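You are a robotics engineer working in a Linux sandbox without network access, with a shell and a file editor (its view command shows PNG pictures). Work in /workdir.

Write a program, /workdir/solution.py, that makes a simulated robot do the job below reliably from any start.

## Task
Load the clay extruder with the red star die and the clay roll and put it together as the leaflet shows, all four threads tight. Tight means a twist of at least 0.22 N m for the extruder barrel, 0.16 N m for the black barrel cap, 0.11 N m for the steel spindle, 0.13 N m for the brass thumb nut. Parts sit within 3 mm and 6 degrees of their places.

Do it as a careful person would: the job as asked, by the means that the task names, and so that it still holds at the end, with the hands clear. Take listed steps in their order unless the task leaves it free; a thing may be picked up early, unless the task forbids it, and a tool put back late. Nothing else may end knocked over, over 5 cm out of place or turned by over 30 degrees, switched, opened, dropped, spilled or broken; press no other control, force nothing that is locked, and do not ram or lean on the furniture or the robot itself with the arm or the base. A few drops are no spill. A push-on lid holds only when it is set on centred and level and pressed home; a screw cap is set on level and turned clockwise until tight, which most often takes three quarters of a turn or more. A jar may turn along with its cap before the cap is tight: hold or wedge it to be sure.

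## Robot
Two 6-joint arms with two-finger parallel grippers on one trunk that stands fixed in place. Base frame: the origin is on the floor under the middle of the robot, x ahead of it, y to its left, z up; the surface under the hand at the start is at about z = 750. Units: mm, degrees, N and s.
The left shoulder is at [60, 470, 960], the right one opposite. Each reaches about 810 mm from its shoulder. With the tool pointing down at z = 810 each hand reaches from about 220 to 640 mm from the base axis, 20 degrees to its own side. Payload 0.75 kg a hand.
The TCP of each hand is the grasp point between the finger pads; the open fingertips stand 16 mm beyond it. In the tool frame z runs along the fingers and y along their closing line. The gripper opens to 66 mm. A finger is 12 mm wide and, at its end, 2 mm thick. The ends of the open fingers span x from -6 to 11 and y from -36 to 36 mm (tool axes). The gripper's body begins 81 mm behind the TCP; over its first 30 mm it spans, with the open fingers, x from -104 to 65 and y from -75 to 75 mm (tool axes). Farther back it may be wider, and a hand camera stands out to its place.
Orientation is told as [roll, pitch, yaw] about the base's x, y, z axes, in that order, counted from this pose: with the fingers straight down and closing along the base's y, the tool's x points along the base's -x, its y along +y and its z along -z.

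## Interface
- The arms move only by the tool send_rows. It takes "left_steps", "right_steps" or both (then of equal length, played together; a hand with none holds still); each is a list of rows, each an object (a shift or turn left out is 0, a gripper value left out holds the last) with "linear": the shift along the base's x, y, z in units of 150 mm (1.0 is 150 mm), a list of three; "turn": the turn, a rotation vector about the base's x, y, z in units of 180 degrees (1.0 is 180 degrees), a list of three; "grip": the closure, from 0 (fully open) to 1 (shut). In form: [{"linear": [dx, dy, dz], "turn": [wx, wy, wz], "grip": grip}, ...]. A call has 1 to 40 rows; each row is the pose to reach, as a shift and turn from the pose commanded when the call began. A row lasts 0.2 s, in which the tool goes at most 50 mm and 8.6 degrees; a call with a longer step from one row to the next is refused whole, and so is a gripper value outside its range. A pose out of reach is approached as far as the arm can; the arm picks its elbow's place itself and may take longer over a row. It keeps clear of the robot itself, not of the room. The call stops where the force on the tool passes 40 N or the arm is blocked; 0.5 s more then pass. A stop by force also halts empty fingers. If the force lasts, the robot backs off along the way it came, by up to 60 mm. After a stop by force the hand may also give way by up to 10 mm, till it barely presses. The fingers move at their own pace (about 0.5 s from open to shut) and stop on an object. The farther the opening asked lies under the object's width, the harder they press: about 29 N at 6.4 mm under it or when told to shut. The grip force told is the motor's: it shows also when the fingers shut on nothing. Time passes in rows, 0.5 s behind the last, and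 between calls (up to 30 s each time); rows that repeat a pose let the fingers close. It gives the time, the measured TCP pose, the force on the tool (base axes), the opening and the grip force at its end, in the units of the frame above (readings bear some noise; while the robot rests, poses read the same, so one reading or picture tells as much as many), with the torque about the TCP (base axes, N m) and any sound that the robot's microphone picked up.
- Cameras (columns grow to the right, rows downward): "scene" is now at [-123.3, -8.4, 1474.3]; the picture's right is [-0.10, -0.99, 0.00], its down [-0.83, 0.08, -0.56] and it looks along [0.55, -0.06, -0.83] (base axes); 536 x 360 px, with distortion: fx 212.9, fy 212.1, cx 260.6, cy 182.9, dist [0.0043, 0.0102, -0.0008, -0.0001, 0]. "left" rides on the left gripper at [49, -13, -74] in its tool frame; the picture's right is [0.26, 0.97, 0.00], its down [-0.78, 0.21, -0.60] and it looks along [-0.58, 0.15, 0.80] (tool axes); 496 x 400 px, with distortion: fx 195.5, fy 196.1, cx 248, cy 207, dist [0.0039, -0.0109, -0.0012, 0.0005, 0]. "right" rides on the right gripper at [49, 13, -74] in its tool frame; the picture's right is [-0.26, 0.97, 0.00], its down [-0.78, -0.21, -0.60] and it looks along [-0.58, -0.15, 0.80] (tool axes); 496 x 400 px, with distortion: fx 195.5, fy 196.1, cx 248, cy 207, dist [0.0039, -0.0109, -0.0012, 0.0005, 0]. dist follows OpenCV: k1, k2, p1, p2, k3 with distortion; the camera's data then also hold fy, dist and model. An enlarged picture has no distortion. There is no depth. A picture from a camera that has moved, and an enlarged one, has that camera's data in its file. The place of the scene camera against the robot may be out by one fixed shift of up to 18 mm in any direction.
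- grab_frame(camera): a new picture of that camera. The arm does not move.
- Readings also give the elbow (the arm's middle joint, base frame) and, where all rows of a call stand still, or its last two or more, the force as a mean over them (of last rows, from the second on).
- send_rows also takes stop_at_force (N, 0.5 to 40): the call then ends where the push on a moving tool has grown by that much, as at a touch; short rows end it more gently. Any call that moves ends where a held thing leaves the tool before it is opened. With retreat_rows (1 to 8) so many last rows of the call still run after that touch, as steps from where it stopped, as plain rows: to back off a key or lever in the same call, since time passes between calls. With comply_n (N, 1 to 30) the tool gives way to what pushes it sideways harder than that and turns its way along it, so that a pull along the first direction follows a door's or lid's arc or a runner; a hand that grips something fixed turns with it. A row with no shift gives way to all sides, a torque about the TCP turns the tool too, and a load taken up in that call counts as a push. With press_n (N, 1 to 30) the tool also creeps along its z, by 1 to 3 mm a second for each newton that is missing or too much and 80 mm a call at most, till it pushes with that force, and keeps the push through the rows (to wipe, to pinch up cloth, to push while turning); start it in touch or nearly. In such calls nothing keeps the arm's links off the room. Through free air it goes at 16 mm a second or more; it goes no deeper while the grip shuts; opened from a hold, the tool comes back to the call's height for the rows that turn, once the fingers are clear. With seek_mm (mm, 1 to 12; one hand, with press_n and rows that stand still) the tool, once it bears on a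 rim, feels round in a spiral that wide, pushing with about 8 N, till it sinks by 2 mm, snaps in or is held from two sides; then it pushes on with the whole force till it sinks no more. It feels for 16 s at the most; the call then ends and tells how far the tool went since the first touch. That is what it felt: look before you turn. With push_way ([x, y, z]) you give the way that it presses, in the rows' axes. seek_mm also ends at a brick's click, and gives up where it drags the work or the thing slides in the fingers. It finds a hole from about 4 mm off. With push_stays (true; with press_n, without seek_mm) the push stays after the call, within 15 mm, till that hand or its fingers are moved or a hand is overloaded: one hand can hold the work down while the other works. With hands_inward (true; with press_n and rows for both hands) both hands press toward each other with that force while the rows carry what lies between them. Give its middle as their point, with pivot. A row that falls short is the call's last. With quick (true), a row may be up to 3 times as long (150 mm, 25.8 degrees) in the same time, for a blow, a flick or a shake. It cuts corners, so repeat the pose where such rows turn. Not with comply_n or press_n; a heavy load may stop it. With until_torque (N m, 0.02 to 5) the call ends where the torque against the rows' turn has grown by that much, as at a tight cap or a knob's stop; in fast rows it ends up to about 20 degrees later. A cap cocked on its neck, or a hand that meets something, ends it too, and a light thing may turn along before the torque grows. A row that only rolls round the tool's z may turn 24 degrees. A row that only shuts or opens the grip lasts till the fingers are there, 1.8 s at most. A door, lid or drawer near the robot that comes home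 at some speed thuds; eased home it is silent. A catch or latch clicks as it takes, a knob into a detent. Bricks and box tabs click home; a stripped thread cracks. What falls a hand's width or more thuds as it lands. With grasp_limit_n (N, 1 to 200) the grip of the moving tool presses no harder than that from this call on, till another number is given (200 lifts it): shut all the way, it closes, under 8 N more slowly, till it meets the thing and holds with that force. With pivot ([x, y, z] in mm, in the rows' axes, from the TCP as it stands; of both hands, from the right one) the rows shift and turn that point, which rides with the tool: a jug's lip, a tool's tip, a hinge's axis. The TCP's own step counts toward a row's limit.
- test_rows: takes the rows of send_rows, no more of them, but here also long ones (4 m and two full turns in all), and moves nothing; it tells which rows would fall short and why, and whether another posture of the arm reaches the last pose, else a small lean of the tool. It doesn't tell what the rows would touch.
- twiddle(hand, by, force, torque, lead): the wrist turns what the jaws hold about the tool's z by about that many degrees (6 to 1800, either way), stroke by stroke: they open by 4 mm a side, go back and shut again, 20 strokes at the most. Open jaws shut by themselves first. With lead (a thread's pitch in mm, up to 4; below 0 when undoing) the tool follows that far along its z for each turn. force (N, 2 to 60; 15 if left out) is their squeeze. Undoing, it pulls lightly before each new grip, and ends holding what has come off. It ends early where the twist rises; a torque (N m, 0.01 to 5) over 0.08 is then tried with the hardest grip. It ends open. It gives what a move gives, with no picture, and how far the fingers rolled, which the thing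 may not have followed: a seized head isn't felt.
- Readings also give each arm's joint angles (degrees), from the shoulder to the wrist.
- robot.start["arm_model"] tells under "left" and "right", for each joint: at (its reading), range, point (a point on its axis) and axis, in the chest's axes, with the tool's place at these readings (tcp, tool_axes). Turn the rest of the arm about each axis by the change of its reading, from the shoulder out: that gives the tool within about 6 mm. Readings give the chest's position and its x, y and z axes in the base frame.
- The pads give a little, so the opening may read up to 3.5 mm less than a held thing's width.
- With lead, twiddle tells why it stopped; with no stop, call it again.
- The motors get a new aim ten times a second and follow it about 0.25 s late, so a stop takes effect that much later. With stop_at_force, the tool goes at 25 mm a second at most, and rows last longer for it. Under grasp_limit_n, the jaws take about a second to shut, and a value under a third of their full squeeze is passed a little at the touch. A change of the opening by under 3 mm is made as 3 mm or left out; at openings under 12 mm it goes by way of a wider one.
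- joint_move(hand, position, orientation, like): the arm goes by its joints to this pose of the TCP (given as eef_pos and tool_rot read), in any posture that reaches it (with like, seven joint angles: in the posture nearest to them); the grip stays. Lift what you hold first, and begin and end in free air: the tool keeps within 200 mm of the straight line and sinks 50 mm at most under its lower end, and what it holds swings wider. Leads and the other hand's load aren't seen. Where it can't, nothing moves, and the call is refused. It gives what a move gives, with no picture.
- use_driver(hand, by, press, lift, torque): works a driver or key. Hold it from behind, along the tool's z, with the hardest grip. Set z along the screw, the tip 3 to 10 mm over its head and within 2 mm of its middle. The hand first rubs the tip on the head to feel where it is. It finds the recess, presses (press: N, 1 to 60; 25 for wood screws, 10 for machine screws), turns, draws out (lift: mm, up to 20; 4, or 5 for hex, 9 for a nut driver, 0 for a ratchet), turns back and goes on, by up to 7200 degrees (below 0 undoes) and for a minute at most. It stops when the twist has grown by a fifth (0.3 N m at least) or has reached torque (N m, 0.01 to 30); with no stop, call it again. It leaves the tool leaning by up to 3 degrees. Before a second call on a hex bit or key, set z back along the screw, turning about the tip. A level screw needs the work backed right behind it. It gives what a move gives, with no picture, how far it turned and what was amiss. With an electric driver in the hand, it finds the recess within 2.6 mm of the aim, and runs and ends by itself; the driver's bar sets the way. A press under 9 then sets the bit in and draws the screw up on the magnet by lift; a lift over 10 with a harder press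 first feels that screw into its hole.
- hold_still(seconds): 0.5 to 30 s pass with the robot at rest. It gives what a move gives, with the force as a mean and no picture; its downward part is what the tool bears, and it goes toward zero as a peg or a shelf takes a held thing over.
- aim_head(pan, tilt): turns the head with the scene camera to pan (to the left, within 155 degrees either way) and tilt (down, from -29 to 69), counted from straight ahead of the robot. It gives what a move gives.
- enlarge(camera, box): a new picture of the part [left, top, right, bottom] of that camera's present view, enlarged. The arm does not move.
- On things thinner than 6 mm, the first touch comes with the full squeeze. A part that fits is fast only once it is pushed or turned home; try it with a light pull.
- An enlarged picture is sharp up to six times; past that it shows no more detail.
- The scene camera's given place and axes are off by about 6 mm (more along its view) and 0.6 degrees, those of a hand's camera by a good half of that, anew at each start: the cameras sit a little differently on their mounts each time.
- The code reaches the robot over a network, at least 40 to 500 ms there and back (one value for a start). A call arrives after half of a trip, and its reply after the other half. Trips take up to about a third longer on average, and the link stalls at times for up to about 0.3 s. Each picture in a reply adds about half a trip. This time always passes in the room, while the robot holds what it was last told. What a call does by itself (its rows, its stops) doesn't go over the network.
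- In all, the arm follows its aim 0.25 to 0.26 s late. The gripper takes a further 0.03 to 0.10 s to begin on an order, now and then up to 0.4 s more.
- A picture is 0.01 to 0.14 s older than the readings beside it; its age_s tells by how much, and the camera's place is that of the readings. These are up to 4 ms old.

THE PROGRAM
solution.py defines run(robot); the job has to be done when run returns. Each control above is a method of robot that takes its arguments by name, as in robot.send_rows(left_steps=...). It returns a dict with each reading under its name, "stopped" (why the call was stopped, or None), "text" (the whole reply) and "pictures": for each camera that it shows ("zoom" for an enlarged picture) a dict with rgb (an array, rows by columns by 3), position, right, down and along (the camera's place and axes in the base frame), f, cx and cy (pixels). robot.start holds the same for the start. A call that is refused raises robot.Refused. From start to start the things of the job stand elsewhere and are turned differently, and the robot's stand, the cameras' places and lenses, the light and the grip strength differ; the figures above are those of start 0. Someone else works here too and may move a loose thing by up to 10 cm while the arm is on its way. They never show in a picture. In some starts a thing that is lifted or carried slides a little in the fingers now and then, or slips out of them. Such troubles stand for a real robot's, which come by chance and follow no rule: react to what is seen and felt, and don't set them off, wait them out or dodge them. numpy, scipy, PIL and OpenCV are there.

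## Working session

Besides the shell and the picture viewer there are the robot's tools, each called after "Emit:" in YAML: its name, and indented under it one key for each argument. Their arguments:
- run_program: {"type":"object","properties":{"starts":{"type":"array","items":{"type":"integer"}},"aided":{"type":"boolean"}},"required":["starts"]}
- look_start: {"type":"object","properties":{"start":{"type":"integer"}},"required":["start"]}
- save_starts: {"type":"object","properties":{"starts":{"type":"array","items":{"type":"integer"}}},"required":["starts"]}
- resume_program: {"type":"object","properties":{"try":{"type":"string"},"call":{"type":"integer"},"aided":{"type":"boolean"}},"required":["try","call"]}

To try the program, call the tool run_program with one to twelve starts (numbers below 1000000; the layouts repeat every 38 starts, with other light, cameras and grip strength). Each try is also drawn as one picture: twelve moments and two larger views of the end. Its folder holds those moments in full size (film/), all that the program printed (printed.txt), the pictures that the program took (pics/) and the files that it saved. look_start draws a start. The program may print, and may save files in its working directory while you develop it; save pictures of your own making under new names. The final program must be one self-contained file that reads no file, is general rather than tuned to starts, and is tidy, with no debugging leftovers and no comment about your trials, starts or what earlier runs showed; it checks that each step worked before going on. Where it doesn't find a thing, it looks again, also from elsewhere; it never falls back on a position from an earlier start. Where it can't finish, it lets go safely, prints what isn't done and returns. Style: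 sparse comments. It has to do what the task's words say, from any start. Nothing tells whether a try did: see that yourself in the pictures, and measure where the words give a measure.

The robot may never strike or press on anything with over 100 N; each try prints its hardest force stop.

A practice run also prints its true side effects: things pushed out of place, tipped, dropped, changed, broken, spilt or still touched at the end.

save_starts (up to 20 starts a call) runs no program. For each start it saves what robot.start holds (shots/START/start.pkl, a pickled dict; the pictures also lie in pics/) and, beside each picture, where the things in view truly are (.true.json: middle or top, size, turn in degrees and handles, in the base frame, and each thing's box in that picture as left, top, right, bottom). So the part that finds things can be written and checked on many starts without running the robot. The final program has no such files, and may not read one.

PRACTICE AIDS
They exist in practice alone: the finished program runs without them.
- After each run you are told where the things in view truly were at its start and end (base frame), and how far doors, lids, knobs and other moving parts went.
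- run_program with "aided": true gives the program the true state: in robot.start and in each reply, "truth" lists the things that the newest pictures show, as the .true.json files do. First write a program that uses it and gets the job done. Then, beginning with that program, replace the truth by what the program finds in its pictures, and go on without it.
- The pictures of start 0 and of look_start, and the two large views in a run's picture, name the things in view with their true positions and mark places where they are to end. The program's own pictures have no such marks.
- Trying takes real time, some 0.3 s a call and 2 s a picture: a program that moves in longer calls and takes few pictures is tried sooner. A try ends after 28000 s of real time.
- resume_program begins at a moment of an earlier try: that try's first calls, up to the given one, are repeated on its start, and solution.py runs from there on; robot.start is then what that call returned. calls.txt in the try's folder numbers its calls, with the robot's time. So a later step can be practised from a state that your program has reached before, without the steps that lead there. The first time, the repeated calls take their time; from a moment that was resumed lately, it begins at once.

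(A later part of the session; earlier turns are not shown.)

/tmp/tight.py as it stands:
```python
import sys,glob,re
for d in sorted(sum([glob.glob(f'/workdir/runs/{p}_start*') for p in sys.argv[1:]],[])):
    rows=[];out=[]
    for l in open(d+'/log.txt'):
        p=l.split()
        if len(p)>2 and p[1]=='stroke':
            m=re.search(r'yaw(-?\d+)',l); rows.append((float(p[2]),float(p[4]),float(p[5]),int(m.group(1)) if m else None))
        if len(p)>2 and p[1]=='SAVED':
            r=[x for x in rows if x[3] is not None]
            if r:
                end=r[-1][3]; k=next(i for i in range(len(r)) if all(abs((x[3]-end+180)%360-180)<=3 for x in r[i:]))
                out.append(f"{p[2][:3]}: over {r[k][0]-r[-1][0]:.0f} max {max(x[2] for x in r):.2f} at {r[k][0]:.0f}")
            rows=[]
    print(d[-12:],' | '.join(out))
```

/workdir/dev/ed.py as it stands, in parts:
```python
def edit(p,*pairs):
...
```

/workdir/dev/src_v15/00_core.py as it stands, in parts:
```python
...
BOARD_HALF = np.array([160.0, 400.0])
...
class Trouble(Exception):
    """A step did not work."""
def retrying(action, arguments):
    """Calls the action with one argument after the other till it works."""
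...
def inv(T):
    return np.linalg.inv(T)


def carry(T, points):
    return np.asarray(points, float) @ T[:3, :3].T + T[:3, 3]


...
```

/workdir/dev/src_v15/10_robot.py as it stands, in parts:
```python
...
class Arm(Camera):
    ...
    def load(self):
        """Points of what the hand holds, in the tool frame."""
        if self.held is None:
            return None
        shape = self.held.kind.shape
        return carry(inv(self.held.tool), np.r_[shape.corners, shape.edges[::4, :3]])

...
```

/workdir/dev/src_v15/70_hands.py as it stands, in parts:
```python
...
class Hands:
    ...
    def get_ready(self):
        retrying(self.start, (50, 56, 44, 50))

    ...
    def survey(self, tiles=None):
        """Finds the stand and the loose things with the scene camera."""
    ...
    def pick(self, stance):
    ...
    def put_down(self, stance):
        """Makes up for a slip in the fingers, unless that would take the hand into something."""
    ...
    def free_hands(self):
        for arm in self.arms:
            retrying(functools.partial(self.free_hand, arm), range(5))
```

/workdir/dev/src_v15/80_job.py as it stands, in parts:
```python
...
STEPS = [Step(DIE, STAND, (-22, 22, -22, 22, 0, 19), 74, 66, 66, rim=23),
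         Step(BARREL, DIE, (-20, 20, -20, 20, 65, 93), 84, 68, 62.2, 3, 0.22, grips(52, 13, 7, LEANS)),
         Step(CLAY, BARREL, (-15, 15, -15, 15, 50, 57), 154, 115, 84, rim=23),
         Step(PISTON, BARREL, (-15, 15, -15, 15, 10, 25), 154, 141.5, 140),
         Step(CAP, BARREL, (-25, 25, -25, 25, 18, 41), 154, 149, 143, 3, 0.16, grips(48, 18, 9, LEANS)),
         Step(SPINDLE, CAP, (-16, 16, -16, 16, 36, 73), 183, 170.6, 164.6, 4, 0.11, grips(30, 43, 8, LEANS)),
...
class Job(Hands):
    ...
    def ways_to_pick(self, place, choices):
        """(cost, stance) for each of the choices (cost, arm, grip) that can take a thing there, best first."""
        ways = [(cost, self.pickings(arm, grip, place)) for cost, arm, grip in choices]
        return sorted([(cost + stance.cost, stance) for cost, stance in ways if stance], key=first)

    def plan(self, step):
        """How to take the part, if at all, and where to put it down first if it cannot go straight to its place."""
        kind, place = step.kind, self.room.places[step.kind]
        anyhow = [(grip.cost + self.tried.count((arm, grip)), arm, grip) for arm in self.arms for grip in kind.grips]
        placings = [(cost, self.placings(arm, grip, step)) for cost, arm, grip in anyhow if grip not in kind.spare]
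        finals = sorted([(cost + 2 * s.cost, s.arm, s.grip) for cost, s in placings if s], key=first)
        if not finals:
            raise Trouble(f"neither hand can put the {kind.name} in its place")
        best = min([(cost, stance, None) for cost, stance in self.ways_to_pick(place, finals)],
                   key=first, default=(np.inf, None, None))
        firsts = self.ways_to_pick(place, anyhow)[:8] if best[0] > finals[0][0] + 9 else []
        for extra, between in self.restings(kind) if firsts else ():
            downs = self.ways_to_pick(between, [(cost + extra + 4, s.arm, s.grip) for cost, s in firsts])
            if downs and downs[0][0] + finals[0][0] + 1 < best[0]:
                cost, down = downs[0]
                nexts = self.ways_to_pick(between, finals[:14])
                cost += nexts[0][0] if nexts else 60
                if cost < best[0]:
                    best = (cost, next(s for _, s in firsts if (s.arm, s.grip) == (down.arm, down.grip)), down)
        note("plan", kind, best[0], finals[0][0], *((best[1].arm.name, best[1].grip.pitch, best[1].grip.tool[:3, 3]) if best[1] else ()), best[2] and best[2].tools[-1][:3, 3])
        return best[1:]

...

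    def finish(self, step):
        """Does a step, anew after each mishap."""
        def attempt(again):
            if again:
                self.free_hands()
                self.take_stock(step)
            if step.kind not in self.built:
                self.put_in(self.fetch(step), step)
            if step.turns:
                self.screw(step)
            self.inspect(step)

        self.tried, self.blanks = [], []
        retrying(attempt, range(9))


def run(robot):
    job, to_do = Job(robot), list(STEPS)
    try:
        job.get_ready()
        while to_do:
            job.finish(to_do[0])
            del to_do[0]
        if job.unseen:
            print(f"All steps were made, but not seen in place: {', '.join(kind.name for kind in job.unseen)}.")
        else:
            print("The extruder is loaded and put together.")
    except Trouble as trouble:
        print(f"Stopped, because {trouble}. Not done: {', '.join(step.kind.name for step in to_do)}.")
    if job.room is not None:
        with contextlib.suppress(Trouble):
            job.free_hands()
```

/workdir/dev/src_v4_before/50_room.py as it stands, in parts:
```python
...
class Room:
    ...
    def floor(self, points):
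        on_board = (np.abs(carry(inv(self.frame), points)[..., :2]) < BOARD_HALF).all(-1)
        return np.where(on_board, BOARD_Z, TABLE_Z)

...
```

Emit:
save_starts:
  starts: [20,21,22,23,24,25,26,27,28,29,30,31,32,33,34,35,36,37]

```text
shots/20: start.pkl, pics/000_scene.true.json, pics/000_right.true.json, pics/000_left.true.json
shots/21: start.pkl, pics/000_scene.true.json, pics/000_right.true.json, pics/000_left.true.json
shots/22: start.pkl, pics/000_scene.true.json, pics/000_right.true.json, pics/000_left.true.json
shots/23: start.pkl, pics/000_scene.true.json, pics/000_right.true.json, pics/000_left.true.json
shots/24: start.pkl, pics/000_scene.true.json, pics/000_right.true.json, pics/000_left.true.json
shots/25: start.pkl, pics/000_scene.true.json, pics/000_right.true.json, pics/000_left.true.json
shots/26: start.pkl, pics/000_scene.true.json, pics/000_right.true.json, pics/000_left.true.json
shots/27: start.pkl, pics/000_scene.true.json, pics/000_right.true.json, pics/000_left.true.json
shots/28: start.pkl, pics/000_scene.true.json, pics/000_right.true.json, pics/000_left.true.json
shots/29: start.pkl, pics/000_scene.true.json, pics/000_right.true.json, pics/000_left.true.json
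shots/30: start.pkl, pics/000_scene.true.json, pics/000_right.true.json, pics/000_left.true.json
shots/31: start.pkl, pics/000_scene.true.json, pics/000_right.true.json, pics/000_left.true.json
shots/32: start.pkl, pics/000_scene.true.json, pics/000_right.true.json, pics/000_left.true.json
shots/33: start.pkl, pics/000_scene.true.json, pics/000_right.true.json, pics/000_left.true.json
shots/34: start.pkl, pics/000_scene.true.json, pics/000_right.true.json, pics/000_left.true.json
shots/35: start.pkl, pics/000_scene.true.json, pics/000_right.true.json, pics/000_left.true.json
shots/36: start.pkl, pics/000_scene.true.json, pics/000_right.true.json, pics/000_left.true.json
shots/37: start.pkl, pics/000_scene.true.json, pics/000_right.true.json, pics/000_left.true.json
```

```bash
cd /workdir; python3 - <<'E'
import json,glob,re,numpy as np
for l in range(20,38):
    f=glob.glob(f'shots/{l}/pics/*scene.true.json')[0]
    d=json.load(open(f)); d=d if isinstance(d,list) else d.get('things',d)
    T={t['name']:t for t in d}
    b=T['extruder ware board']['centre']
    print(l,[(n.split()[-1],round(t['centre'][0]-b[0]),round(t['centre'][1]-b[1]),t['centre'][2],t['yaw'],t['tilt']) for n,t in T.items() if 'leaf' not in n and (t['centre'][0]-b[0]<-135 or t['centre'][0]-b[0]>140)])
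E
```

```text
20 [('slide', -163, -145, 767.0, 2.0, 22), ('spindle', 178, -278, 765.0, -152.0, 90)]
21 [('die', 176, 254, 760.0, -62.0, 5), ('spindle', 175, -247, 765.0, 118.0, 90)]
22 [('cap', 155, -341, 780.0, -171.0, 0)]
23 [('die', -152, 246, 769.0, -98.0, 0), ('bar', -138, 41, 766.0, -123.0, 0), ('nut', -150, -100, 766.0, -33.0, 0)]
24 [('bar', -151, -128, 766.0, -127.0, 0), ('barrel', -160, 187, 778.0, 110.0, 86)]
25 [('piston', -170, 121, 767.0, -40.0, 38), ('cap', 156, -284, 780.0, 174.0, 0), ('spindle', -153, -98, 775.0, -171.0, 90), ('nut', -153, 66, 766.0, 37.0, 0)]
26 [('piston', -159, 121, 772.0, -81.0, 0), ('nut', -177, -185, 756.0, 178.0, 0)]
27 [('bar', -171, -163, 760.0, 90.0, 34), ('slide', -137, -9, 768.0, 85.0, 0), ('spindle', 159, -315, 775.0, 14.0, 90), ('nut', -156, -256, 766.0, 92.0, 0)]
28 [('slide', -136, -32, 768.0, 44.0, 0), ('cap', 177, -329, 776.0, -110.0, 17), ('spindle', -145, -237, 775.0, 16.0, 90)]
29 [('bar', -140, -196, 766.0, 50.0, 0), ('cap', 185, -299, 770.0, -39.0, 0)]
30 [('die', -154, -13, 769.0, -69.0, 0), ('bar', -136, -265, 766.0, -108.0, 0)]
31 [('piston', -149, 273, 772.0, -108.0, 0)]
32 [('die', -153, 137, 769.0, 30.0, 0)]
33 [('roll', -141, 154, 788.0, 0.0, 0), ('piston', -175, -16, 766.0, -147.0, 25), ('bar', 190, -264, 762.0, 22.0, 7)]
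34 []
35 [('bar', -184, -113, 756.0, -90.0, 0), ('barrel', -169, 284, 780.0, -117.0, 106), ('nut', -180, 14, 756.0, -131.0, 0)]
36 [('piston', -145, 157, 772.0, 171.0, 0), ('spindle', 198, -190, 765.0, -90.0, 90)]
37 [('roll', -154, 253, 788.0, -106.0, 0), ('bar', -136, -207, 766.0, -137.0, 0), ('nut', 236, -236, 756.0, -41.0, 0)]
```

```bash
cd /workdir/dev; python3 - <<'E'
from ed import edit
edit('80_job.py',
('''    def plan(self, step):
        """How to take the part, if at all, and where to put it down first if it cannot go straight to its place."""''',
'''    def plan(self, step, straight=True):
        """How to take the part, if at all, and where to put it down first if it does not go straight to its place."""'''),
('''        best = min([(cost, stance, None) for cost, stance in self.ways_to_pick(place, finals)],
''','''        best = min([(cost, stance, None) for cost, stance in self.ways_to_pick(place, finals) if straight],
'''),
('''    def finish(self, step):
''','''    # ------------------------------------------------------------ the steps as wholes

    def teeters(self, kind):
        """Whether a round part lies on its side at the table's rim, from where a jolt could roll it to the floor."""
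        place = self.room.places.get(kind)
        if place is None or kind.period or abs(place[2, 2]) > 0.5:
            return False
        return carry(inv(self.board.frame) @ place, kind.shape.middle)[0] < 3 - BOARD_HALF[0]

    def secure(self, step):
        """Moves a teetering part onto the board."""
        def attempt(again):
            if again:
                self.free_hands()
            self.survey()
            if self.teeters(step.kind):
                taking, down = self.plan(step, straight=False)
                if down is None:
                    raise Trouble(f"the {step.kind.name} cannot be moved to a safer spot")
                self.tried.append((taking.arm, taking.grip))
                self.pick(taking)
                self.put_down(down)

        self.tried = []
        with contextlib.suppress(Trouble):
            retrying(attempt, range(3))
        self.free_hands()

    def finish(self, step):
'''),
('''        job.get_ready()
        while to_do:
''','''        job.get_ready()
        for step in STEPS:
            if job.teeters(step.kind):
                job.secure(step)
        while to_do:
'''))
E
python3 build.py hooks.py dev.py t15.py; grep -n "def run" -A22 src/80_job.py
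```

```text
540:def run(robot):
541-    job, to_do = Job(robot), list(STEPS)
542-    try:
543-        job.get_ready()
544-        for step in STEPS:
545-            if job.teeters(step.kind):
546-                job.secure(step)
547-        while to_do:
548-            job.finish(to_do[0])
549-            del to_do[0]
550-        if job.unseen:
551-            print(f"All steps were made, but not seen in place: {', '.join(kind.name for kind in job.unseen)}.")
552-        else:
553-            print("The extruder is loaded and put together.")
554-    except Trouble as trouble:
555-        print(f"Stopped, because {trouble}. Not done: {', '.join(step.kind.name for step in to_do)}.")
556-    if job.room is not None:
557-        with contextlib.suppress(Trouble):
558-            job.free_hands()
```

Emit:
run_program:
  starts: [35,301,339,377,24,19]
  aided: true

```text
start 35: the program ran to its end; ended at 1525 s after 964 calls; force stops 0; side effects: none; picture: runs/067_start35/film.png
truly, at the start (base frame, mm): extruder stand middle [550.0, 30.0, 797.0], turned -90.0 degrees; red star die middle [519.0, 386.0, 769.0], turned -176.0 degrees; red clay roll middle [556.0, -128.0, 788.0], turned -97.0 degrees; brass piston middle [447.0, 238.0, 772.0], turned -140.0 degrees; orange handle bar middle [306.0, -83.0, 756.0], turned -90.0 degrees; white catch slide middle [403.0, -25.0, 768.0], turned -166.0 degrees; extruder barrel middle [321.0, 314.0, 780.0], turned -117.0 degrees; black barrel cap middle [487.0, -114.0, 780.0], turned -117.0 degrees; steel spindle middle [424.0, -279.0, 775.0], turned 24.0 degrees; brass thumb nut middle [310.0, 44.0, 756.0], turned -131.0 degrees; blue round die middle [395.0, 190.0, 769.0], turned -90.0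 degrees; yellow square die middle [395.0, 340.0, 769.0], turned -90.0 degrees; extruder ware board middle [490.0, 30.0, 763.0], turned -90.0 degrees
truly, at the end (base frame, mm): extruder stand middle [550.0, 30.0, 797.0], turned -91.0 degrees; orange handle bar middle [550.0, 30.0, 979.0], turned -51.0 degrees; white catch slide middle [536.0, 29.0, 780.0], turned -91.0 degrees; extruder barrel middle [550.0, 30.0, 868.0], turned 128.0 degrees; black barrel cap middle [550.0, 30.0, 923.0], turned 179.0 degrees; steel spindle middle [550.0, 30.0, 960.0], turned -144.0 degrees; brass thumb nut middle [550.0, 30.0, 991.0], turned -22.0 degrees; yellow square die middle [395.0, 340.0, 769.0], turned -90.0 degrees; blue round die middle [395.0, 190.0, 769.0], turned -90.0 degrees
Setback: the piston is not where it was.
The extruder is loaded and put together.

start 301: the program ran to its end; ended at 1618 s after 1008 calls; force stops 0; side effects: none; picture: runs/067_start301/film.png
truly, at the start (base frame, mm): extruder stand middle [550.0, 30.0, 797.0], turned -90.0 degrees; red star die middle [519.0, 386.0, 769.0], turned -176.0 degrees; red clay roll middle [556.0, -128.0, 788.0], turned -97.0 degrees; brass piston middle [447.0, 238.0, 772.0], turned -140.0 degrees; orange handle bar middle [306.0, -83.0, 756.0], turned -90.0 degrees; white catch slide middle [403.0, -25.0, 768.0], turned -166.0 degrees; extruder barrel middle [321.0, 314.0, 780.0], turned -117.0 degrees; black barrel cap middle [487.0, -114.0, 780.0], turned -117.0 degrees; steel spindle middle [424.0, -279.0, 775.0], turned 24.0 degrees; brass thumb nut middle [310.0, 44.0, 756.0], turned -131.0 degrees; blue round die middle [395.0, 190.0, 769.0], turned -90.0 degrees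; extruder ware board middle [490.0, 30.0, 763.0], turned -90.0 degrees; yellow square die middle [395.0, 340.0, 769.0], turned -90.0 degrees
truly, at the end (base frame, mm): extruder stand middle [551.0, 29.0, 797.0], turned -91.0 degrees; orange handle bar middle [551.0, 29.0, 979.0], turned -52.0 degrees; white catch slide middle [536.0, 29.0, 780.0], turned -91.0 degrees; extruder barrel middle [551.0, 29.0, 868.0], turned 116.0 degrees; black barrel cap middle [551.0, 29.0, 923.0], turned -180.0 degrees; steel spindle middle [551.0, 29.0, 960.0], turned -146.0 degrees; brass thumb nut middle [551.0, 29.0, 991.0], turned -18.0 degrees; yellow square die middle [396.0, 340.0, 769.0], turned -90.0 degrees; blue round die middle [395.0, 190.0, 769.0], turned -90.0 degrees
Setback: that is the thumb nut, not the piston.
Setback: the left arm: stopped in row 2 (left hand): the held thing left the tool; the commanded pose is now the measured one.
The extruder is loaded and put together.

start 339: the program ran to its end; ended at 1356 s after 892 calls; force stops 0; side effects: none; picture: runs/067_start339/film.png
truly, at the start (base frame, mm): extruder stand middle [550.0, 30.0, 797.0], turned -90.0 degrees; red star die middle [519.0, 386.0, 769.0], turned -176.0 degrees; red clay roll middle [556.0, -128.0, 788.0], turned -97.0 degrees; brass piston middle [447.0, 238.0, 772.0], turned -140.0 degrees; orange handle bar middle [306.0, -83.0, 756.0], turned -90.0 degrees; white catch slide middle [403.0, -25.0, 768.0], turned -166.0 degrees; extruder barrel middle [320.0, 315.0, 780.0], turned -117.0 degrees; black barrel cap middle [487.0, -114.0, 780.0], turned -117.0 degrees; steel spindle middle [424.0, -279.0, 775.0], turned 24.0 degrees; brass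 thumb nut middle [310.0, 44.0, 756.0], turned -131.0 degrees; blue round die middle [395.0, 190.0, 769.0], turned -90.0 degrees; extruder ware board middle [490.0, 30.0, 763.0], turned -90.0 degrees; yellow square die middle [395.0, 340.0, 769.0], turned -90.0 degrees
truly, at the end (base frame, mm): extruder stand middle [551.0, 30.0, 797.0], turned -90.0 degrees; orange handle bar middle [551.0, 30.0, 979.0], turned -55.0 degrees; white catch slide middle [536.0, 28.0, 780.0], turned -90.0 degrees; extruder barrel middle [551.0, 30.0, 868.0], turned 114.0 degrees; black barrel cap middle [551.0, 30.0, 923.0], turned -180.0 degrees; steel spindle middle [551.0, 30.0, 960.0], turned -145.0 degrees; brass thumb nut middle [551.0, 30.0, 991.0], turned -17.0 degrees; yellow square die middle [395.0, 340.0, 769.0], turned -90.0 degrees; blue round die middle [395.0, 190.0, 769.0], turned -90.0 degrees
The extruder is loaded and put together.

start 377: the program ran to its end; ended at 1570 s after 901 calls; force stops 0; side effects: none; picture: runs/067_start377/film.png
truly, at the start (base frame, mm): extruder stand middle [550.0, 30.0, 797.0], turned -90.0 degrees; red star die middle [519.0, 386.0, 769.0], turned -176.0 degrees; red clay roll middle [556.0, -128.0, 788.0], turned -97.0 degrees; brass piston middle [447.0, 238.0, 772.0], turned -140.0 degrees; orange handle bar middle [306.0, -83.0, 756.0], turned -90.0 degrees; white catch slide middle [403.0, -25.0, 768.0], turned -166.0 degrees; extruder barrel middle [321.0, 314.0, 780.0], turned -117.0 degrees; black barrel cap middle [487.0, -114.0, 780.0], turned -117.0 degrees; steel spindle middle [424.0, -279.0, 775.0], turned 24.0 degrees; brass thumb nut middle [310.0, 44.0, 756.0], turned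 -131.0 degrees; blue round die middle [395.0, 190.0, 769.0], turned -90.0 degrees; extruder ware board middle [490.0, 30.0, 763.0], turned -90.0 degrees; yellow square die middle [395.0, 340.0, 769.0], turned -90.0 degrees
truly, at the end (base frame, mm): extruder stand middle [551.0, 29.0, 797.0], turned -90.0 degrees; orange handle bar middle [551.0, 29.0, 979.0], turned -53.0 degrees; white catch slide middle [537.0, 28.0, 780.0], turned -91.0 degrees; extruder barrel middle [551.0, 29.0, 868.0], turned 117.0 degrees; black barrel cap middle [551.0, 29.0, 923.0], turned -179.0 degrees; steel spindle middle [551.0, 29.0, 960.0], turned -146.0 degrees; brass thumb nut middle [551.0, 29.0, 991.0], turned -16.0 degrees; yellow square die middle [396.0, 340.0, 769.0], turned -90.0 degrees; blue round die middle [396.0, 190.0, 769.0], turned -90.0 degrees
The extruder is loaded and put together.

start 24: the program ran to its end; ended at 1658 s after 906 calls; force stops 0; side effects: none; picture: runs/067_start24/film.png
truly, at the start (base frame, mm): extruder stand middle [553.0, -48.0, 797.0], turned -90.0 degrees; red star die middle [586.0, 235.0, 769.0], turned -131.0 degrees; red clay roll middle [603.0, 116.0, 788.0], turned 31.0 degrees; brass piston middle [516.0, 295.0, 772.0], turned -13.0 degrees; orange handle bar middle [339.0, -148.0, 766.0], turned -127.0 degrees; white catch slide middle [402.0, 49.0, 768.0], turned -173.0 degrees; extruder barrel middle [330.0, 167.0, 778.0], turned 110.0 degrees; black barrel cap middle [613.0, -362.0, 780.0], turned -135.0 degrees; steel spindle middle [491.0, -318.0, 775.0], turned 20.0 degrees; brass thumb nut middle [527.0, -232.0, 766.0], turned -7.0 degrees; blue round die middle [396.0, 139.0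, 769.0], turned -91.0 degrees; yellow square die middle [395.0, 290.0, 769.0], turned -90.0 degrees; extruder ware board middle [490.0, -20.0, 763.0], turned -90.0 degrees
truly, at the end (base frame, mm): extruder stand middle [556.0, -46.0, 797.0], turned -91.0 degrees; red star die middle [556.0, -46.0, 835.0], turned 136.0 degrees; red clay roll middle [556.0, -46.0, 872.0], turned -32.0 degrees; brass piston middle [555.0, -46.0, 912.0], turned -32.0 degrees; orange handle bar middle [556.0, -46.0, 979.0], turned 32.0 degrees; white catch slide middle [541.0, -44.0, 780.0], turned 90.0 degrees; extruder barrel middle [556.0, -46.0, 868.0], turned 63.0 degrees; black barrel cap middle [556.0, -46.0, 923.0], turned -42.0 degrees; steel spindle middle [556.0, -46.0, 960.0], turned -151.0 degrees; brass thumb nut middle [556.0, -46.0, 991.0], turned 98.0 degrees; yellow square die middle [396.0, 291.0, 769.0], turned -90.0 degrees; blue round die middle [397.0, 140.0, 769.0], turned -91.0 degrees
The extruder is loaded and put together.

start 19: the program ran to its end; ended at 1494 s after 918 calls; force stops 0; side effects: none; picture: runs/067_start19/film.png
truly, at the start (base frame, mm): extruder stand middle [550.0, -20.0, 797.0], turned -90.0 degrees; red star die middle [621.0, 258.0, 769.0], turned -106.0 degrees; red clay roll middle [624.0, 144.0, 788.0], turned -63.0 degrees; brass piston middle [311.0, 122.0, 762.0], turned 169.0 degrees; orange handle bar middle [500.0, -336.0, 766.0], turned 130.0 degrees; white catch slide middle [370.0, -15.0, 768.0], turned 118.0 degrees; extruder barrel middle [463.0, 298.0, 783.0], turned 13.0 degrees; black barrel cap middle [525.0, -179.0, 780.0], turned 92.0 degrees; steel spindle middle [309.0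, -254.0, 765.0], turned -103.0 degrees; brass thumb nut middle [450.0, -141.0, 766.0], turned -19.0 degrees; blue round die middle [395.0, 140.0, 769.0], turned -90.0 degrees; yellow square die middle [395.0, 290.0, 769.0], turned -90.0 degrees; extruder ware board middle [490.0, -20.0, 763.0], turned -90.0 degrees
truly, at the end (base frame, mm): extruder stand middle [554.0, -18.0, 797.0], turned -90.0 degrees; red star die middle [553.0, -17.0, 835.0], turned -64.0 degrees; red clay roll middle [554.0, -18.0, 872.0], turned -75.0 degrees; brass piston middle [553.0, -18.0, 912.0], turned -53.0 degrees; orange handle bar middle [553.0, -17.0, 979.0], turned 44.0 degrees; white catch slide middle [539.0, -17.0, 780.0], turned 90.0 degrees; extruder barrel middle [554.0, -18.0, 868.0], turned 109.0 degrees; black barrel cap middle [554.0, -18.0, 923.0], turned 10.0 degrees; steel spindle middle [554.0, -18.0, 960.0], turned -137.0 degrees; brass thumb nut middle [554.0, -18.0, 991.0], turned -22.0 degrees; yellow square die middle [395.0, 291.0, 769.0], turned -90.0 degrees; blue round die middle [396.0, 141.0, 769.0], turned -90.0 degrees
Setback: the right arm: stopped in row 7 (right hand): the held thing left the tool; the commanded pose is now the measured one.
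The extruder is loaded and put together.
```

```bash
cd /workdir/runs; for s in 35 301 339 377 24 19; do echo "== $s"; grep -E "plan|TROUBLE|inspect|heard" 067_start$s/log.txt | cut -c1-200 | head -32; done | head -150; python3 /tmp/tight.py 067
```

```text
== 35
94|132 plan barrel 10.75 3.45 left -90 [-6.   0.  52.5] [376.28  91.67 788.63]
129|179 plan red star die 4.81 2.95 left -28 [-4.13  0.   26.75] None
175|228 inspect red star die 1.0 [-0.08 -0.13 -0.75] 48.0 T(-1,0) z66-84 yaw-99 tilt0
184|228 plan barrel 4.28 3.45 left -90 [-6.   0.  52.5] None
281|419 inspect barrel 0.96 [-0.27  1.66 -1.44] 0.0 T(0,0) z62-155 yaw137 tilt0
290|419 plan clay roll 7.5 3.23 right -52 [-6.67  0.   58.62] None
340|480 inspect clay roll 1.0 [0. 0. 0.] -0.0 T(0,1) z84-140 yaw-20 tilt0
349|480 plan piston 6.98 4.98 left 28 [ 6.2   0.   30.65] None
353|496 TROUBLE the piston is not where it was fetch/pick/sight Trouble
373|506 plan piston 7.58 4.98 left -40 [-3.34  0.   31.91] None
422|566 inspect piston 1.0 [ 0. -0. -0.] -0.0 T(-1,0) z140-164 yaw-56 tilt0
431|566 plan barrel cap 9.34 5.14 right -52 [-4.3   0.   30.77] None
519|740 inspect barrel cap 0.94 [-0.07 -0.03 -0.53] -0.0 T(0,0) z143-183 yaw180 tilt0
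528|740 plan spindle 5.9 3.82 right -90 [-8.   0.  45.5] None
629|971 inspect spindle 0.89 [ 0.77  1.51 -2.55] -36.67 T(0,0) z165-236 yaw-144 tilt0
638|971 plan handle bar 10.31 6.49 left 34 [ 7.31  0.   18.12] None
696|1041 inspect handle bar 0.77 [-0.31  0.26  0.57] -179.85 T(0,0) z213-225 yaw-54 tilt0
705|1041 plan thumb nut 13.16 5.17 left -40 [-5.84  0.   19.91] None
881|1432 inspect thumb nut 0.95 [-0.19  0.04 -0.63] -0.0 T(0,0) z225-238 yaw-22 tilt0
890|1432 plan catch slide 7.81 4.69 left -40 [-51.84   0.    22.91] None
955|1517 inspect catch slide 0.9938973 [ 0.03 -1.    0.  ] 0.0 T(-14,-1) z12-28 yaw-91 tilt0
== 301
94|134 plan barrel 10.98 3.45 left -90 [-6.   0.  52.5] [379.86  67.6  788.63]
128|184 plan red star die 4.82 2.95 left -28 [-4.13  0.   26.75] None
172|234 inspect red star die 0.97 [-0.09 -0.09 -0.51] 48.0 T(-1,0) z66-84 yaw-98 tilt0
181|234 plan barrel 4.29 3.45 left -90 [-6.   0.  52.5] None
278|429 inspect barrel 0.98 [-0.01  0.13  0.16] -0.0 T(0,0) z62-155 yaw123 tilt0
287|429 plan clay roll 7.5 3.23 right -52 [-6.67  0.   58.62] None
336|495 inspect clay roll 1.0 [ 0. -0.  0.] 0.0 T(-1,0) z84-140 yaw-20 tilt0
382|524 plan piston 21.4 4.99 left -141 [-8.15  0.   -2.56] [372.05 261.4  782.65]
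386|557 TROUBLE that is the thumb nut, not the piston fetch/pick/sight Trouble
406|568 plan piston 7.12 4.99 left 28 [ 6.2   0.   30.65] None
458|632 inspect piston 1.0 [0. 0. 0.] 0.0 T(0,0) z140-164 yaw39 tilt0
467|632 plan barrel cap 9.34 5.15 right -52 [-4.3   0.   30.77] None
554|821 inspect barrel cap 0.96 [ 0.09  0.03 -0.42] -0.0 T(0,0) z143-183 yaw-179 tilt0
563|821 plan spindle 5.91 3.82 right -90 [-8.   0.  45.5] None
665|1052 inspect spindle 0.89 [ 0.14 -0.14 -1.27] -34.11 T(0,0) z165-236 yaw-146 tilt0
674|1052 plan handle bar 11.49 7.54 left 34 [ 7.31  0.   18.12] None
687|1085 TROUBLE the left arm: stopped in row 2 (left hand): the held thing left the tool; the commanded pose is now the measured one fetch/pick/grip/follow/check Trouble
707|1092 plan handle bar inf 7.69 None
721|1121 plan handle bar 11.57 7.69 left 34 [ 7.31  0.   18.12] None
787|1195 inspect handle bar 0.91 [-0.6  -0.96 -2.37] 179.55 T(0,0) z213-225 yaw-56 tilt0
796|1195 plan thumb nut 11.19 5.23 left -40 [-5.84  0.   19.91] None
928|1535 inspect thumb nut 0.96 [ 0.08 -0.12 -0.68] -0.0 T(0,0) z225-238 yaw-18 tilt0
937|1535 plan catch slide 7.73 4.69 left -40 [-51.84   0.    22.91] None
999|1612 inspect catch slide 0.9905341 [-0.5  0.   0. ] 0.0 T(-15,0) z12-28 yaw-91 tilt0
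== 339
94|123 plan barrel 10.99 3.45 left -90 [-6.   0.  52.5] [366.59  73.78 788.63]
128|167 plan red star die 4.82 2.95 left -28 [-4.13  0.   26.75] None
169|207 inspect red star die 0.97 [ 0.03 -1.02  0.05] 48.0 T(-1,0) z66-84 yaw-98 tilt0
178|207 plan barrel 4.3 3.45 left -90 [-6.   0.  52.5] None
274|383 inspect barrel 0.99 [-0.05  0.03 -0.25] 0.0 T(0,0) z62-155 yaw123 tilt0
283|383 plan clay roll 7.49 3.24 right -52 [-6.67  0.   58.62] None
335|441 inspect clay roll 1.0 [0. 0. 0.] 0.0 T(-1,0) z84-140 yaw-16 tilt0
344|441 plan piston 6.76 4.98 left 28 [ 6.2   0.   30.65] None
394|493 inspect piston 1.0 [0. 0. 0.] 0.0 T(0,0) z140-164 yaw40 tilt0
403|493 plan barrel cap 9.34 5.15 right -52 [-4.3   0.   30.77] None
488|656 inspect barrel cap 0.99 [0.09 0.21 1.24] -0.0 T(0,0) z143-183 yaw-180 tilt0
497|656 plan spindle 5.88 3.8 right -90 [-8.   0.  45.5] None
596|873 inspect spindle 0.85 [ 0.89  0.61 -0.36] -35.39 T(0,0) z165-236 yaw-144 tilt0
605|873 plan handle bar 10.13 6.59 left 34 [ 7.31  0.   18.12] None
667|939 inspect handle bar 0.89 [ 0.07 -0.04  0.44] 179.71 T(0,0) z213-225 yaw-55 tilt0
676|939 plan thumb nut 12.09 5.24 left -40 [-5.84  0.   19.91] None
810|1270 inspect thumb nut 0.96 [-0.62 -0.8  -0.14] 0.0 T(0,0) z225-238 yaw-18 tilt0
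819|1270 plan catch slide 7.73 4.69 left -40 [-51.84   0.    22.91] None
883|1350 inspect catch slide 0.99308455 [ 0.03 -1.    0.  ] -0.0 T(-15,-2) z12-28 yaw-90 tilt0
== 377
94|143 plan barrel 11.07 3.45 left -90 [-6.   0.  52.5] [407.59  73.78 788.63]
126|190 plan red star die 4.82 2.95 left -28 [-4.13  0.   26.75] None
171|245 inspect red star die 1.0 [ 0.35 -0.11 -0.86] 48.0 T(0,0) z66-84 yaw-98 tilt0
180|245 plan barrel 4.34 3.45 left -90 [-6.   0.  52.5] None
279|451 inspect barrel 0.96 [-0.08  2.05 -1.51] -0.0 T(0,0) z62-155 yaw124 tilt0
288|451 plan clay roll 7.49 3.24 right -52 [-6.67  0.   58.62] None
336|517 inspect clay roll 1.0 [0. 0. 0.] -0.0 T(0,0) z84-140 yaw-19 tilt0
345|517 plan piston 7.32 4.99 left 28 [ 6.2   0.   30.65] None
399|591 inspect piston 1.0 [-0. -0. -0.] -0.0 T(1,0) z140-164 yaw40 tilt0
408|591 plan barrel cap 9.33 5.15 right -52 [-4.3   0.   30.77] None
491|772 inspect barrel cap 0.97 [ 0.27 -3.12  2.39] 0.0 T(0,0) z143-183 yaw-179 tilt0
500|772 plan spindle 5.91 3.83 right -90 [-8.   0.  45.5] None
600|1015 inspect spindle 0.79 [ 0.51  0.93 -2.21] -34.03 T(0,0) z165-236 yaw-146 tilt0
609|1015 plan handle bar 11.9 7.69 left 34 [ 7.31  0.   18.12] None
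677|1104 inspect handle bar 0.88 [-0.22 -1.02  1.95] -179.83 T(1,-1) z213-225 yaw-56 tilt0
686|1104 plan thumb nut 13.87 5.24 left -40 [-5.84  0.   19.91] None
823|1470 inspect thumb nut 1.0 [ 1.03  1.76 -2.48] 0.0 T(0,0) z225-238 yaw-16 tilt0
832|1470 plan catch slide 7.71 4.68 left -40 [-51.84   0.    22.91] None
892|1559 inspect catch slide 0.9970407 [ 0. -1. -0.] -0.0 T(-14,-1) z12-28 yaw-91 tilt0
== 24
94|146 plan barrel 11.76 3.44 left -90 [-6.   0.  52.5] [365.22 223.41 788.63]
132|200 plan red star die 6.21 2.97 left -40 [-5.84  0.   26.41] None
177|257 inspect red star die 1.0 [ 0.28 -2.81  2.42] 41.96 T(0,0) z66-84 yaw136 tilt0
186|257 plan barrel 5.52 3.44 left -90 [-6.   0.  52.5] None
285|474 inspect barrel 0.99 [ 0.12  0.16 -0.22] -0.0 T(0,0) z62-155 yaw72 tilt0
294|474 plan clay roll 7.41 3.27 left -52 [-6.67  0.   58.62] None
345|545 inspect clay roll 1.0 [0. 0. 0.] -0.0 T(0,0) z84-140 yaw-32 tilt0
354|545 plan piston 8.95 4.77 left -52 [-4.96  0.   30.74] None
405|614 inspect piston 1.0 [0. 0. 0.] -0.0 T(-1,1) z140-164 yaw-31 tilt0
414|614 plan barrel cap 7.31 5.07 right -40 [-3.27  0.   31.35] None
501|810 inspect barrel cap 0.97 [ 0.04 -0.09 -0.63] -0.0 T(0,0) z143-183 yaw-42 tilt0
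510|810 plan spindle 5.12 3.79 right -90 [-8.   0.  45.5] None
611|1073 inspect spindle 0.87 [-0.05 -0.09 -1.58] -28.3 T(0,0) z165-236 yaw-152 tilt0
620|1073 plan handle bar 7.78 5.7 right 34 [ 7.31  0.   18.12] None
677|1148 inspect handle bar 0.86 [-0.43 -0.79 -2.36] -90.59 T(0,0) z213-225 yaw28 tilt0
686|1148 plan thumb nut 7.8 5.13 right -40 [-5.84  0.   19.91] None
816|1540 inspect thumb nut 0.95 [-0.68 -1.46  0.1 ] 0.0 T(0,0) z225-238 yaw98 tilt0
825|1540 plan catch slide 8.77 6.15 right -46 [-52.66   0.    22.43] None
897|1647 inspect catch slide 0.9925048 [-0.  1. -0.] -0.0 T(-15,2) z12-28 yaw90 tilt0
== 19
94|124 plan spindle 12.92 3.89 right -90 [-8.   0.  45.5] [ 383.75 -130.77  782.9 ]
128|176 plan red star die 6.22 3.08 left -40 [-5.84  0.   26.41] None
176|226 inspect red star die 0.97 [-0.28 -1.82  0.72] 42.0 T(-1,0) z66-84 yaw-64 tilt0
185|226 plan barrel 5.13 3.7 left -90 [-6.   0.  52.5] None
278|426 inspect barrel 0.99 [0.02 2.01 0.4 ] -0.0 T(0,0) z62-155 yaw117 tilt0
287|426 plan clay roll 6.06 3.29 left -40 [-5.2   0.   59.65] None
340|486 inspect clay roll 1.0 [0. 0. 0.] -0.0 T(0,-1) z84-140 yaw-75 tilt0
349|486 plan piston 7.72 4.98 left -40 [-3.34  0.   31.91] None
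401|546 inspect piston 1.0 [-0.  0. -0.] -0.0 T(0,-1) z140-164 yaw-53 tilt0
410|546 plan barrel cap 7.56 5.33 right -40 [-3.27  0.   31.35] None
501|741 inspect barrel cap 0.99 [-0.01 -0.06 -0.59] -0.0 T(0,0) z143-183 yaw10 tilt0
510|741 plan spindle 4.98 3.93 right -90 [-8.   0.  45.5] None
608|968 inspect spindle 0.87 [ 0.31  0.96 -0.18] -38.86 T(0,0) z165-236 yaw-137 tilt0
617|968 plan handle bar 10.18 7.4 right -40 [-23.84   0.    19.41] None
670|1041 inspect handle bar 0.89 [2.24 2.1  0.11] 89.48 T(0,0) z213-225 yaw45 tilt0
679|1041 plan thumb nut 9.15 6.11 right -40 [-5.84  0.   19.91] None
689|1064 TROUBLE the right arm: stopped in row 7 (right hand): the held thing left the tool; the commanded pose is now the measured one fetch/pick/lift/back_off/follow/check Trouble
710|1073 plan thumb nut 9.43 6.11 right -52 [-7.46  0.   18.74] None
837|1411 inspect thumb nut 1.0 [ 1.28  1.36 -0.3 ] -0.0 T(0,0) z225-238 yaw-22 tilt0
846|1411 plan catch slide 7.8 4.63 right -40 [-51.84   0.    22.91] None
909|1487 inspect catch slide 0.9933481 [0. 0. 0.] -1.5 T(-15,1) z12-28 yaw90 tilt0
/067_start19 bar: over 20 max 0.63 at -10 | cap: over 10 max 0.47 at -40 | spi: over 60 max 0.26 at 7 | nut: over 176 max 0.23 at -60
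/067_start24 bar: over 40 max 0.59 at -52 | cap: over 20 max 0.62 at -12 | spi: over 40 max 0.29 at -10 | nut: over 173 max 0.18 at -20
067_start301 bar: over 40 max 0.49 at -22 | cap: over 20 max 0.56 at -10 | spi: over 40 max 0.30 at -10 | nut: over 173 max 0.28 at -30
067_start339 bar: over 40 max 0.59 at -12 | cap: over 10 max 0.77 at -19 | spi: over 20 max 0.46 at -10 | nut: over 143 max 0.28 at -60
/067_start35 bar: over 60 max 0.47 at -2 | cap: over 40 max 0.42 at -10 | spi: over 50 max 0.27 at 0 | nut: over 403 max 0.18 at -30
067_start377 bar: over 50 max 0.55 at -12 | cap: over 20 max 0.59 at -20 | spi: over 20 max 0.24 at -30 | nut: over 193 max 0.17 at -30
```

```bash
cd /workdir/runs/067_start301; awk '/inspect clay/,/plan piston 7/' log.txt | cut -c1-260; echo; awk '/inspect spindle/,/^7[3-4][0-9]\|/' log.txt | cut -c1-220; cd ../067_start35;  awk '/inspect clay/,/^373/' log.txt | cut -c1-260
```

```text
336|495 inspect clay roll 1.0 [ 0. -0.  0.] 0.0 T(-1,0) z84-140 yaw-20 tilt0
336|495 SAVED roll
337|495 absent piston 0.0
survey sta0.88 die1.25 die1.23 cap1.07 bar1.04 nut1.03[239] sli0.97 spi0.97
363|495 seek piston 0.29
382|524 seek piston 0.69
382|524 plan piston 21.4 4.99 left -141 [-8.15  0.   -2.56] [372.05 261.4  782.65]
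386|557 look v37 piston 0.48 [-2.6 -0.6  0. ] [ 0.8 -1.4 -0.4]
386|557 look v37 piston 0.55 wide [-0.4 -1.2 -0.1]
386|557 look v37 piston 0.62 wide [ 3.2 -3.5 -1.7]
386|557 look v37 thumb nut 0.7 [-0. -0.  0.] [ 4.4 -1.9 -0. ]
386|557 look v37 thumb nut 0.97 wide [ 2.5 -2.1  0.1]
386|557 TROUBLE that is the thumb nut, not the piston fetch/pick/sight Trouble
survey sta0.89 die1.25 die1.21 pis1.08 cap1.08 bar1.02 spi0.99 sli0.96 nut0.43 sta0.87 die1.25 die1.21 pis1.09 cap1.09 bar1.03 spi1.00 sli0.96 nut0.43
406|568 plan piston 7.12 4.99 left 28 [ 6.2   0.   30.65] None

665|1052 inspect spindle 0.89 [ 0.14 -0.14 -1.27] -34.11 T(0,0) z165-236 yaw-146 tilt0
665|1052 SAVED spindle
666|1052 look v70 handle bar 0.5 wide [-2.1 -0.7 -2.1]
666|1052 absent handle bar 0.5
survey sta0.89 die1.25 die1.21 bar1.02 sli0.98 nut0.43
674|1052 plan handle bar 11.49 7.54 left 34 [ 7.31  0.   18.12] None
678|1073 look v72 handle bar 0.71 [ 1.6 -2.   0.4] [-0.4  0.6  0. ]
678|1073 look v72 handle bar 0.89 wide [-1.   0.7 -8.6]
681|1076 look v73 handle bar 0.67 [ 0.4 -4.2 -0.4] [ 0.4  0.1 -1.6]
681|1076 look v73 handle bar 0.88 wide [ 1.9  0.8 -6.5]
684|1081    settle [ 1.26 -2.1  -0.96] [-0.05  0.94 -0.76  0.38 -0.19 -0.62] [-0.24  0.94 -0.5   2.41 -0.21 -3.13] [-0.01 -0.    0.02 -0.01 -0.02 -0.01]
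686|1083    settle [ 1.58 -0.52 -0.76] [-0.01  0.    0.6   0.28 -1.62 -0.22] [ 0.01  0.01  0.44 -0.92 -1.45  0.92] [ 0.05  0.   -0.06 -0.62 -0.01  0.74]
   # 687 send_rows stopped: stopped in row 2 (left hand): the held thing left the tool; the commanded pose is now the measured one
687|1085 TROUBLE the left arm: stopped in row 2 (left hand): the held thing left the tool; the commanded pose is now the measured one fetch/pick/grip/follow/check Trouble
survey sta0.89 die1.25 die1.23 sli0.98 bar0.83 nut0.43 sta0.88 die1.25 die1.21 sli0.96 bar0.95 nut0.43
707|1092 plan handle bar inf 7.69 None
710|1112    settle [  0.74  -0.43 -14.86] [-0.07  2.71  0.47 -0.1  -2.96 -0.14] [ 0.03  2.53  0.51 -0.12 -3.14 -0.18] [-0.    0.    0.01  0.05 -0.04 -0.03]
survey sta0.89 die1.25 die1.21 sli0.95 bar0.64 nut0.43
721|1121 plan handle bar 11.57 7.69 left 34 [ 7.31  0.   18.12] None
725|1136 look v77 handle bar 0.69 [ 0.7 -3.2 -0.7] [ 0.5  0.4 -1.2]
725|1136 look v77 handle bar 0.87 wide [ 1.8  1.  -6.2]
728|1139 look v78 handle bar 0.74 [-0.3 -1.9  0.6] [-0.9  0.1 -1. ]
728|1139 look v78 handle bar 0.9 wide [-1.3 -0.7 -9. ]
731|1144    settle [ 0.57 -1.46 -1.15] [ 0.02  0.88 -0.36  0.79 -0.62 -0.73] [ 0.02  0.83 -0.28  1.14 -0.34 -1.14] [ 0.01  0.   -0.   -0.06 -0.02  0.1 ]
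340|480 inspect clay roll 1.0 [0. 0. 0.] -0.0 T(0,1) z84-140 yaw-20 tilt0
340|480 SAVED roll
341|480 absent piston 0.0
survey sta0.91 die1.24 pis1.07 cap1.05 spi0.98 nut0.94 sli0.94 bar0.90 die0.44
349|480 plan piston 6.98 4.98 left 28 [ 6.2   0.   30.65] None
353|496 look v35 piston 0.03 [-0. -0. -0.] [-0.3  0.3  0. ]
353|496 look v35 piston 0.03 wide [-0.2  0.1  0. ]
353|496 look v35 piston 0.03 wide [-0.2  0.3  0. ]
353|496 look v35 thumb nut 0.02 [0. 0. 0.] [ 0.1 -0.3 -0. ]
353|496 look v35 thumb nut 0.02 wide [ 0.2  0.3 -0. ]
353|496 look v35 thumb nut 0.03 wide [-0.2 -0.3 -0. ]
353|496 TROUBLE the piston is not where it was fetch/pick/sight Trouble
survey sta0.90 die1.23 cap1.07 spi0.98 sli0.94 nut0.93 bar0.89 pis0.82 die0.45 sta0.90 die1.23 pis1.06 cap1.04 spi0.98 sli0.94 nut0.93 bar0.91 die0.45
373|506 plan piston 7.58 4.98 left -40 [-3.34  0.   31.91] None
```

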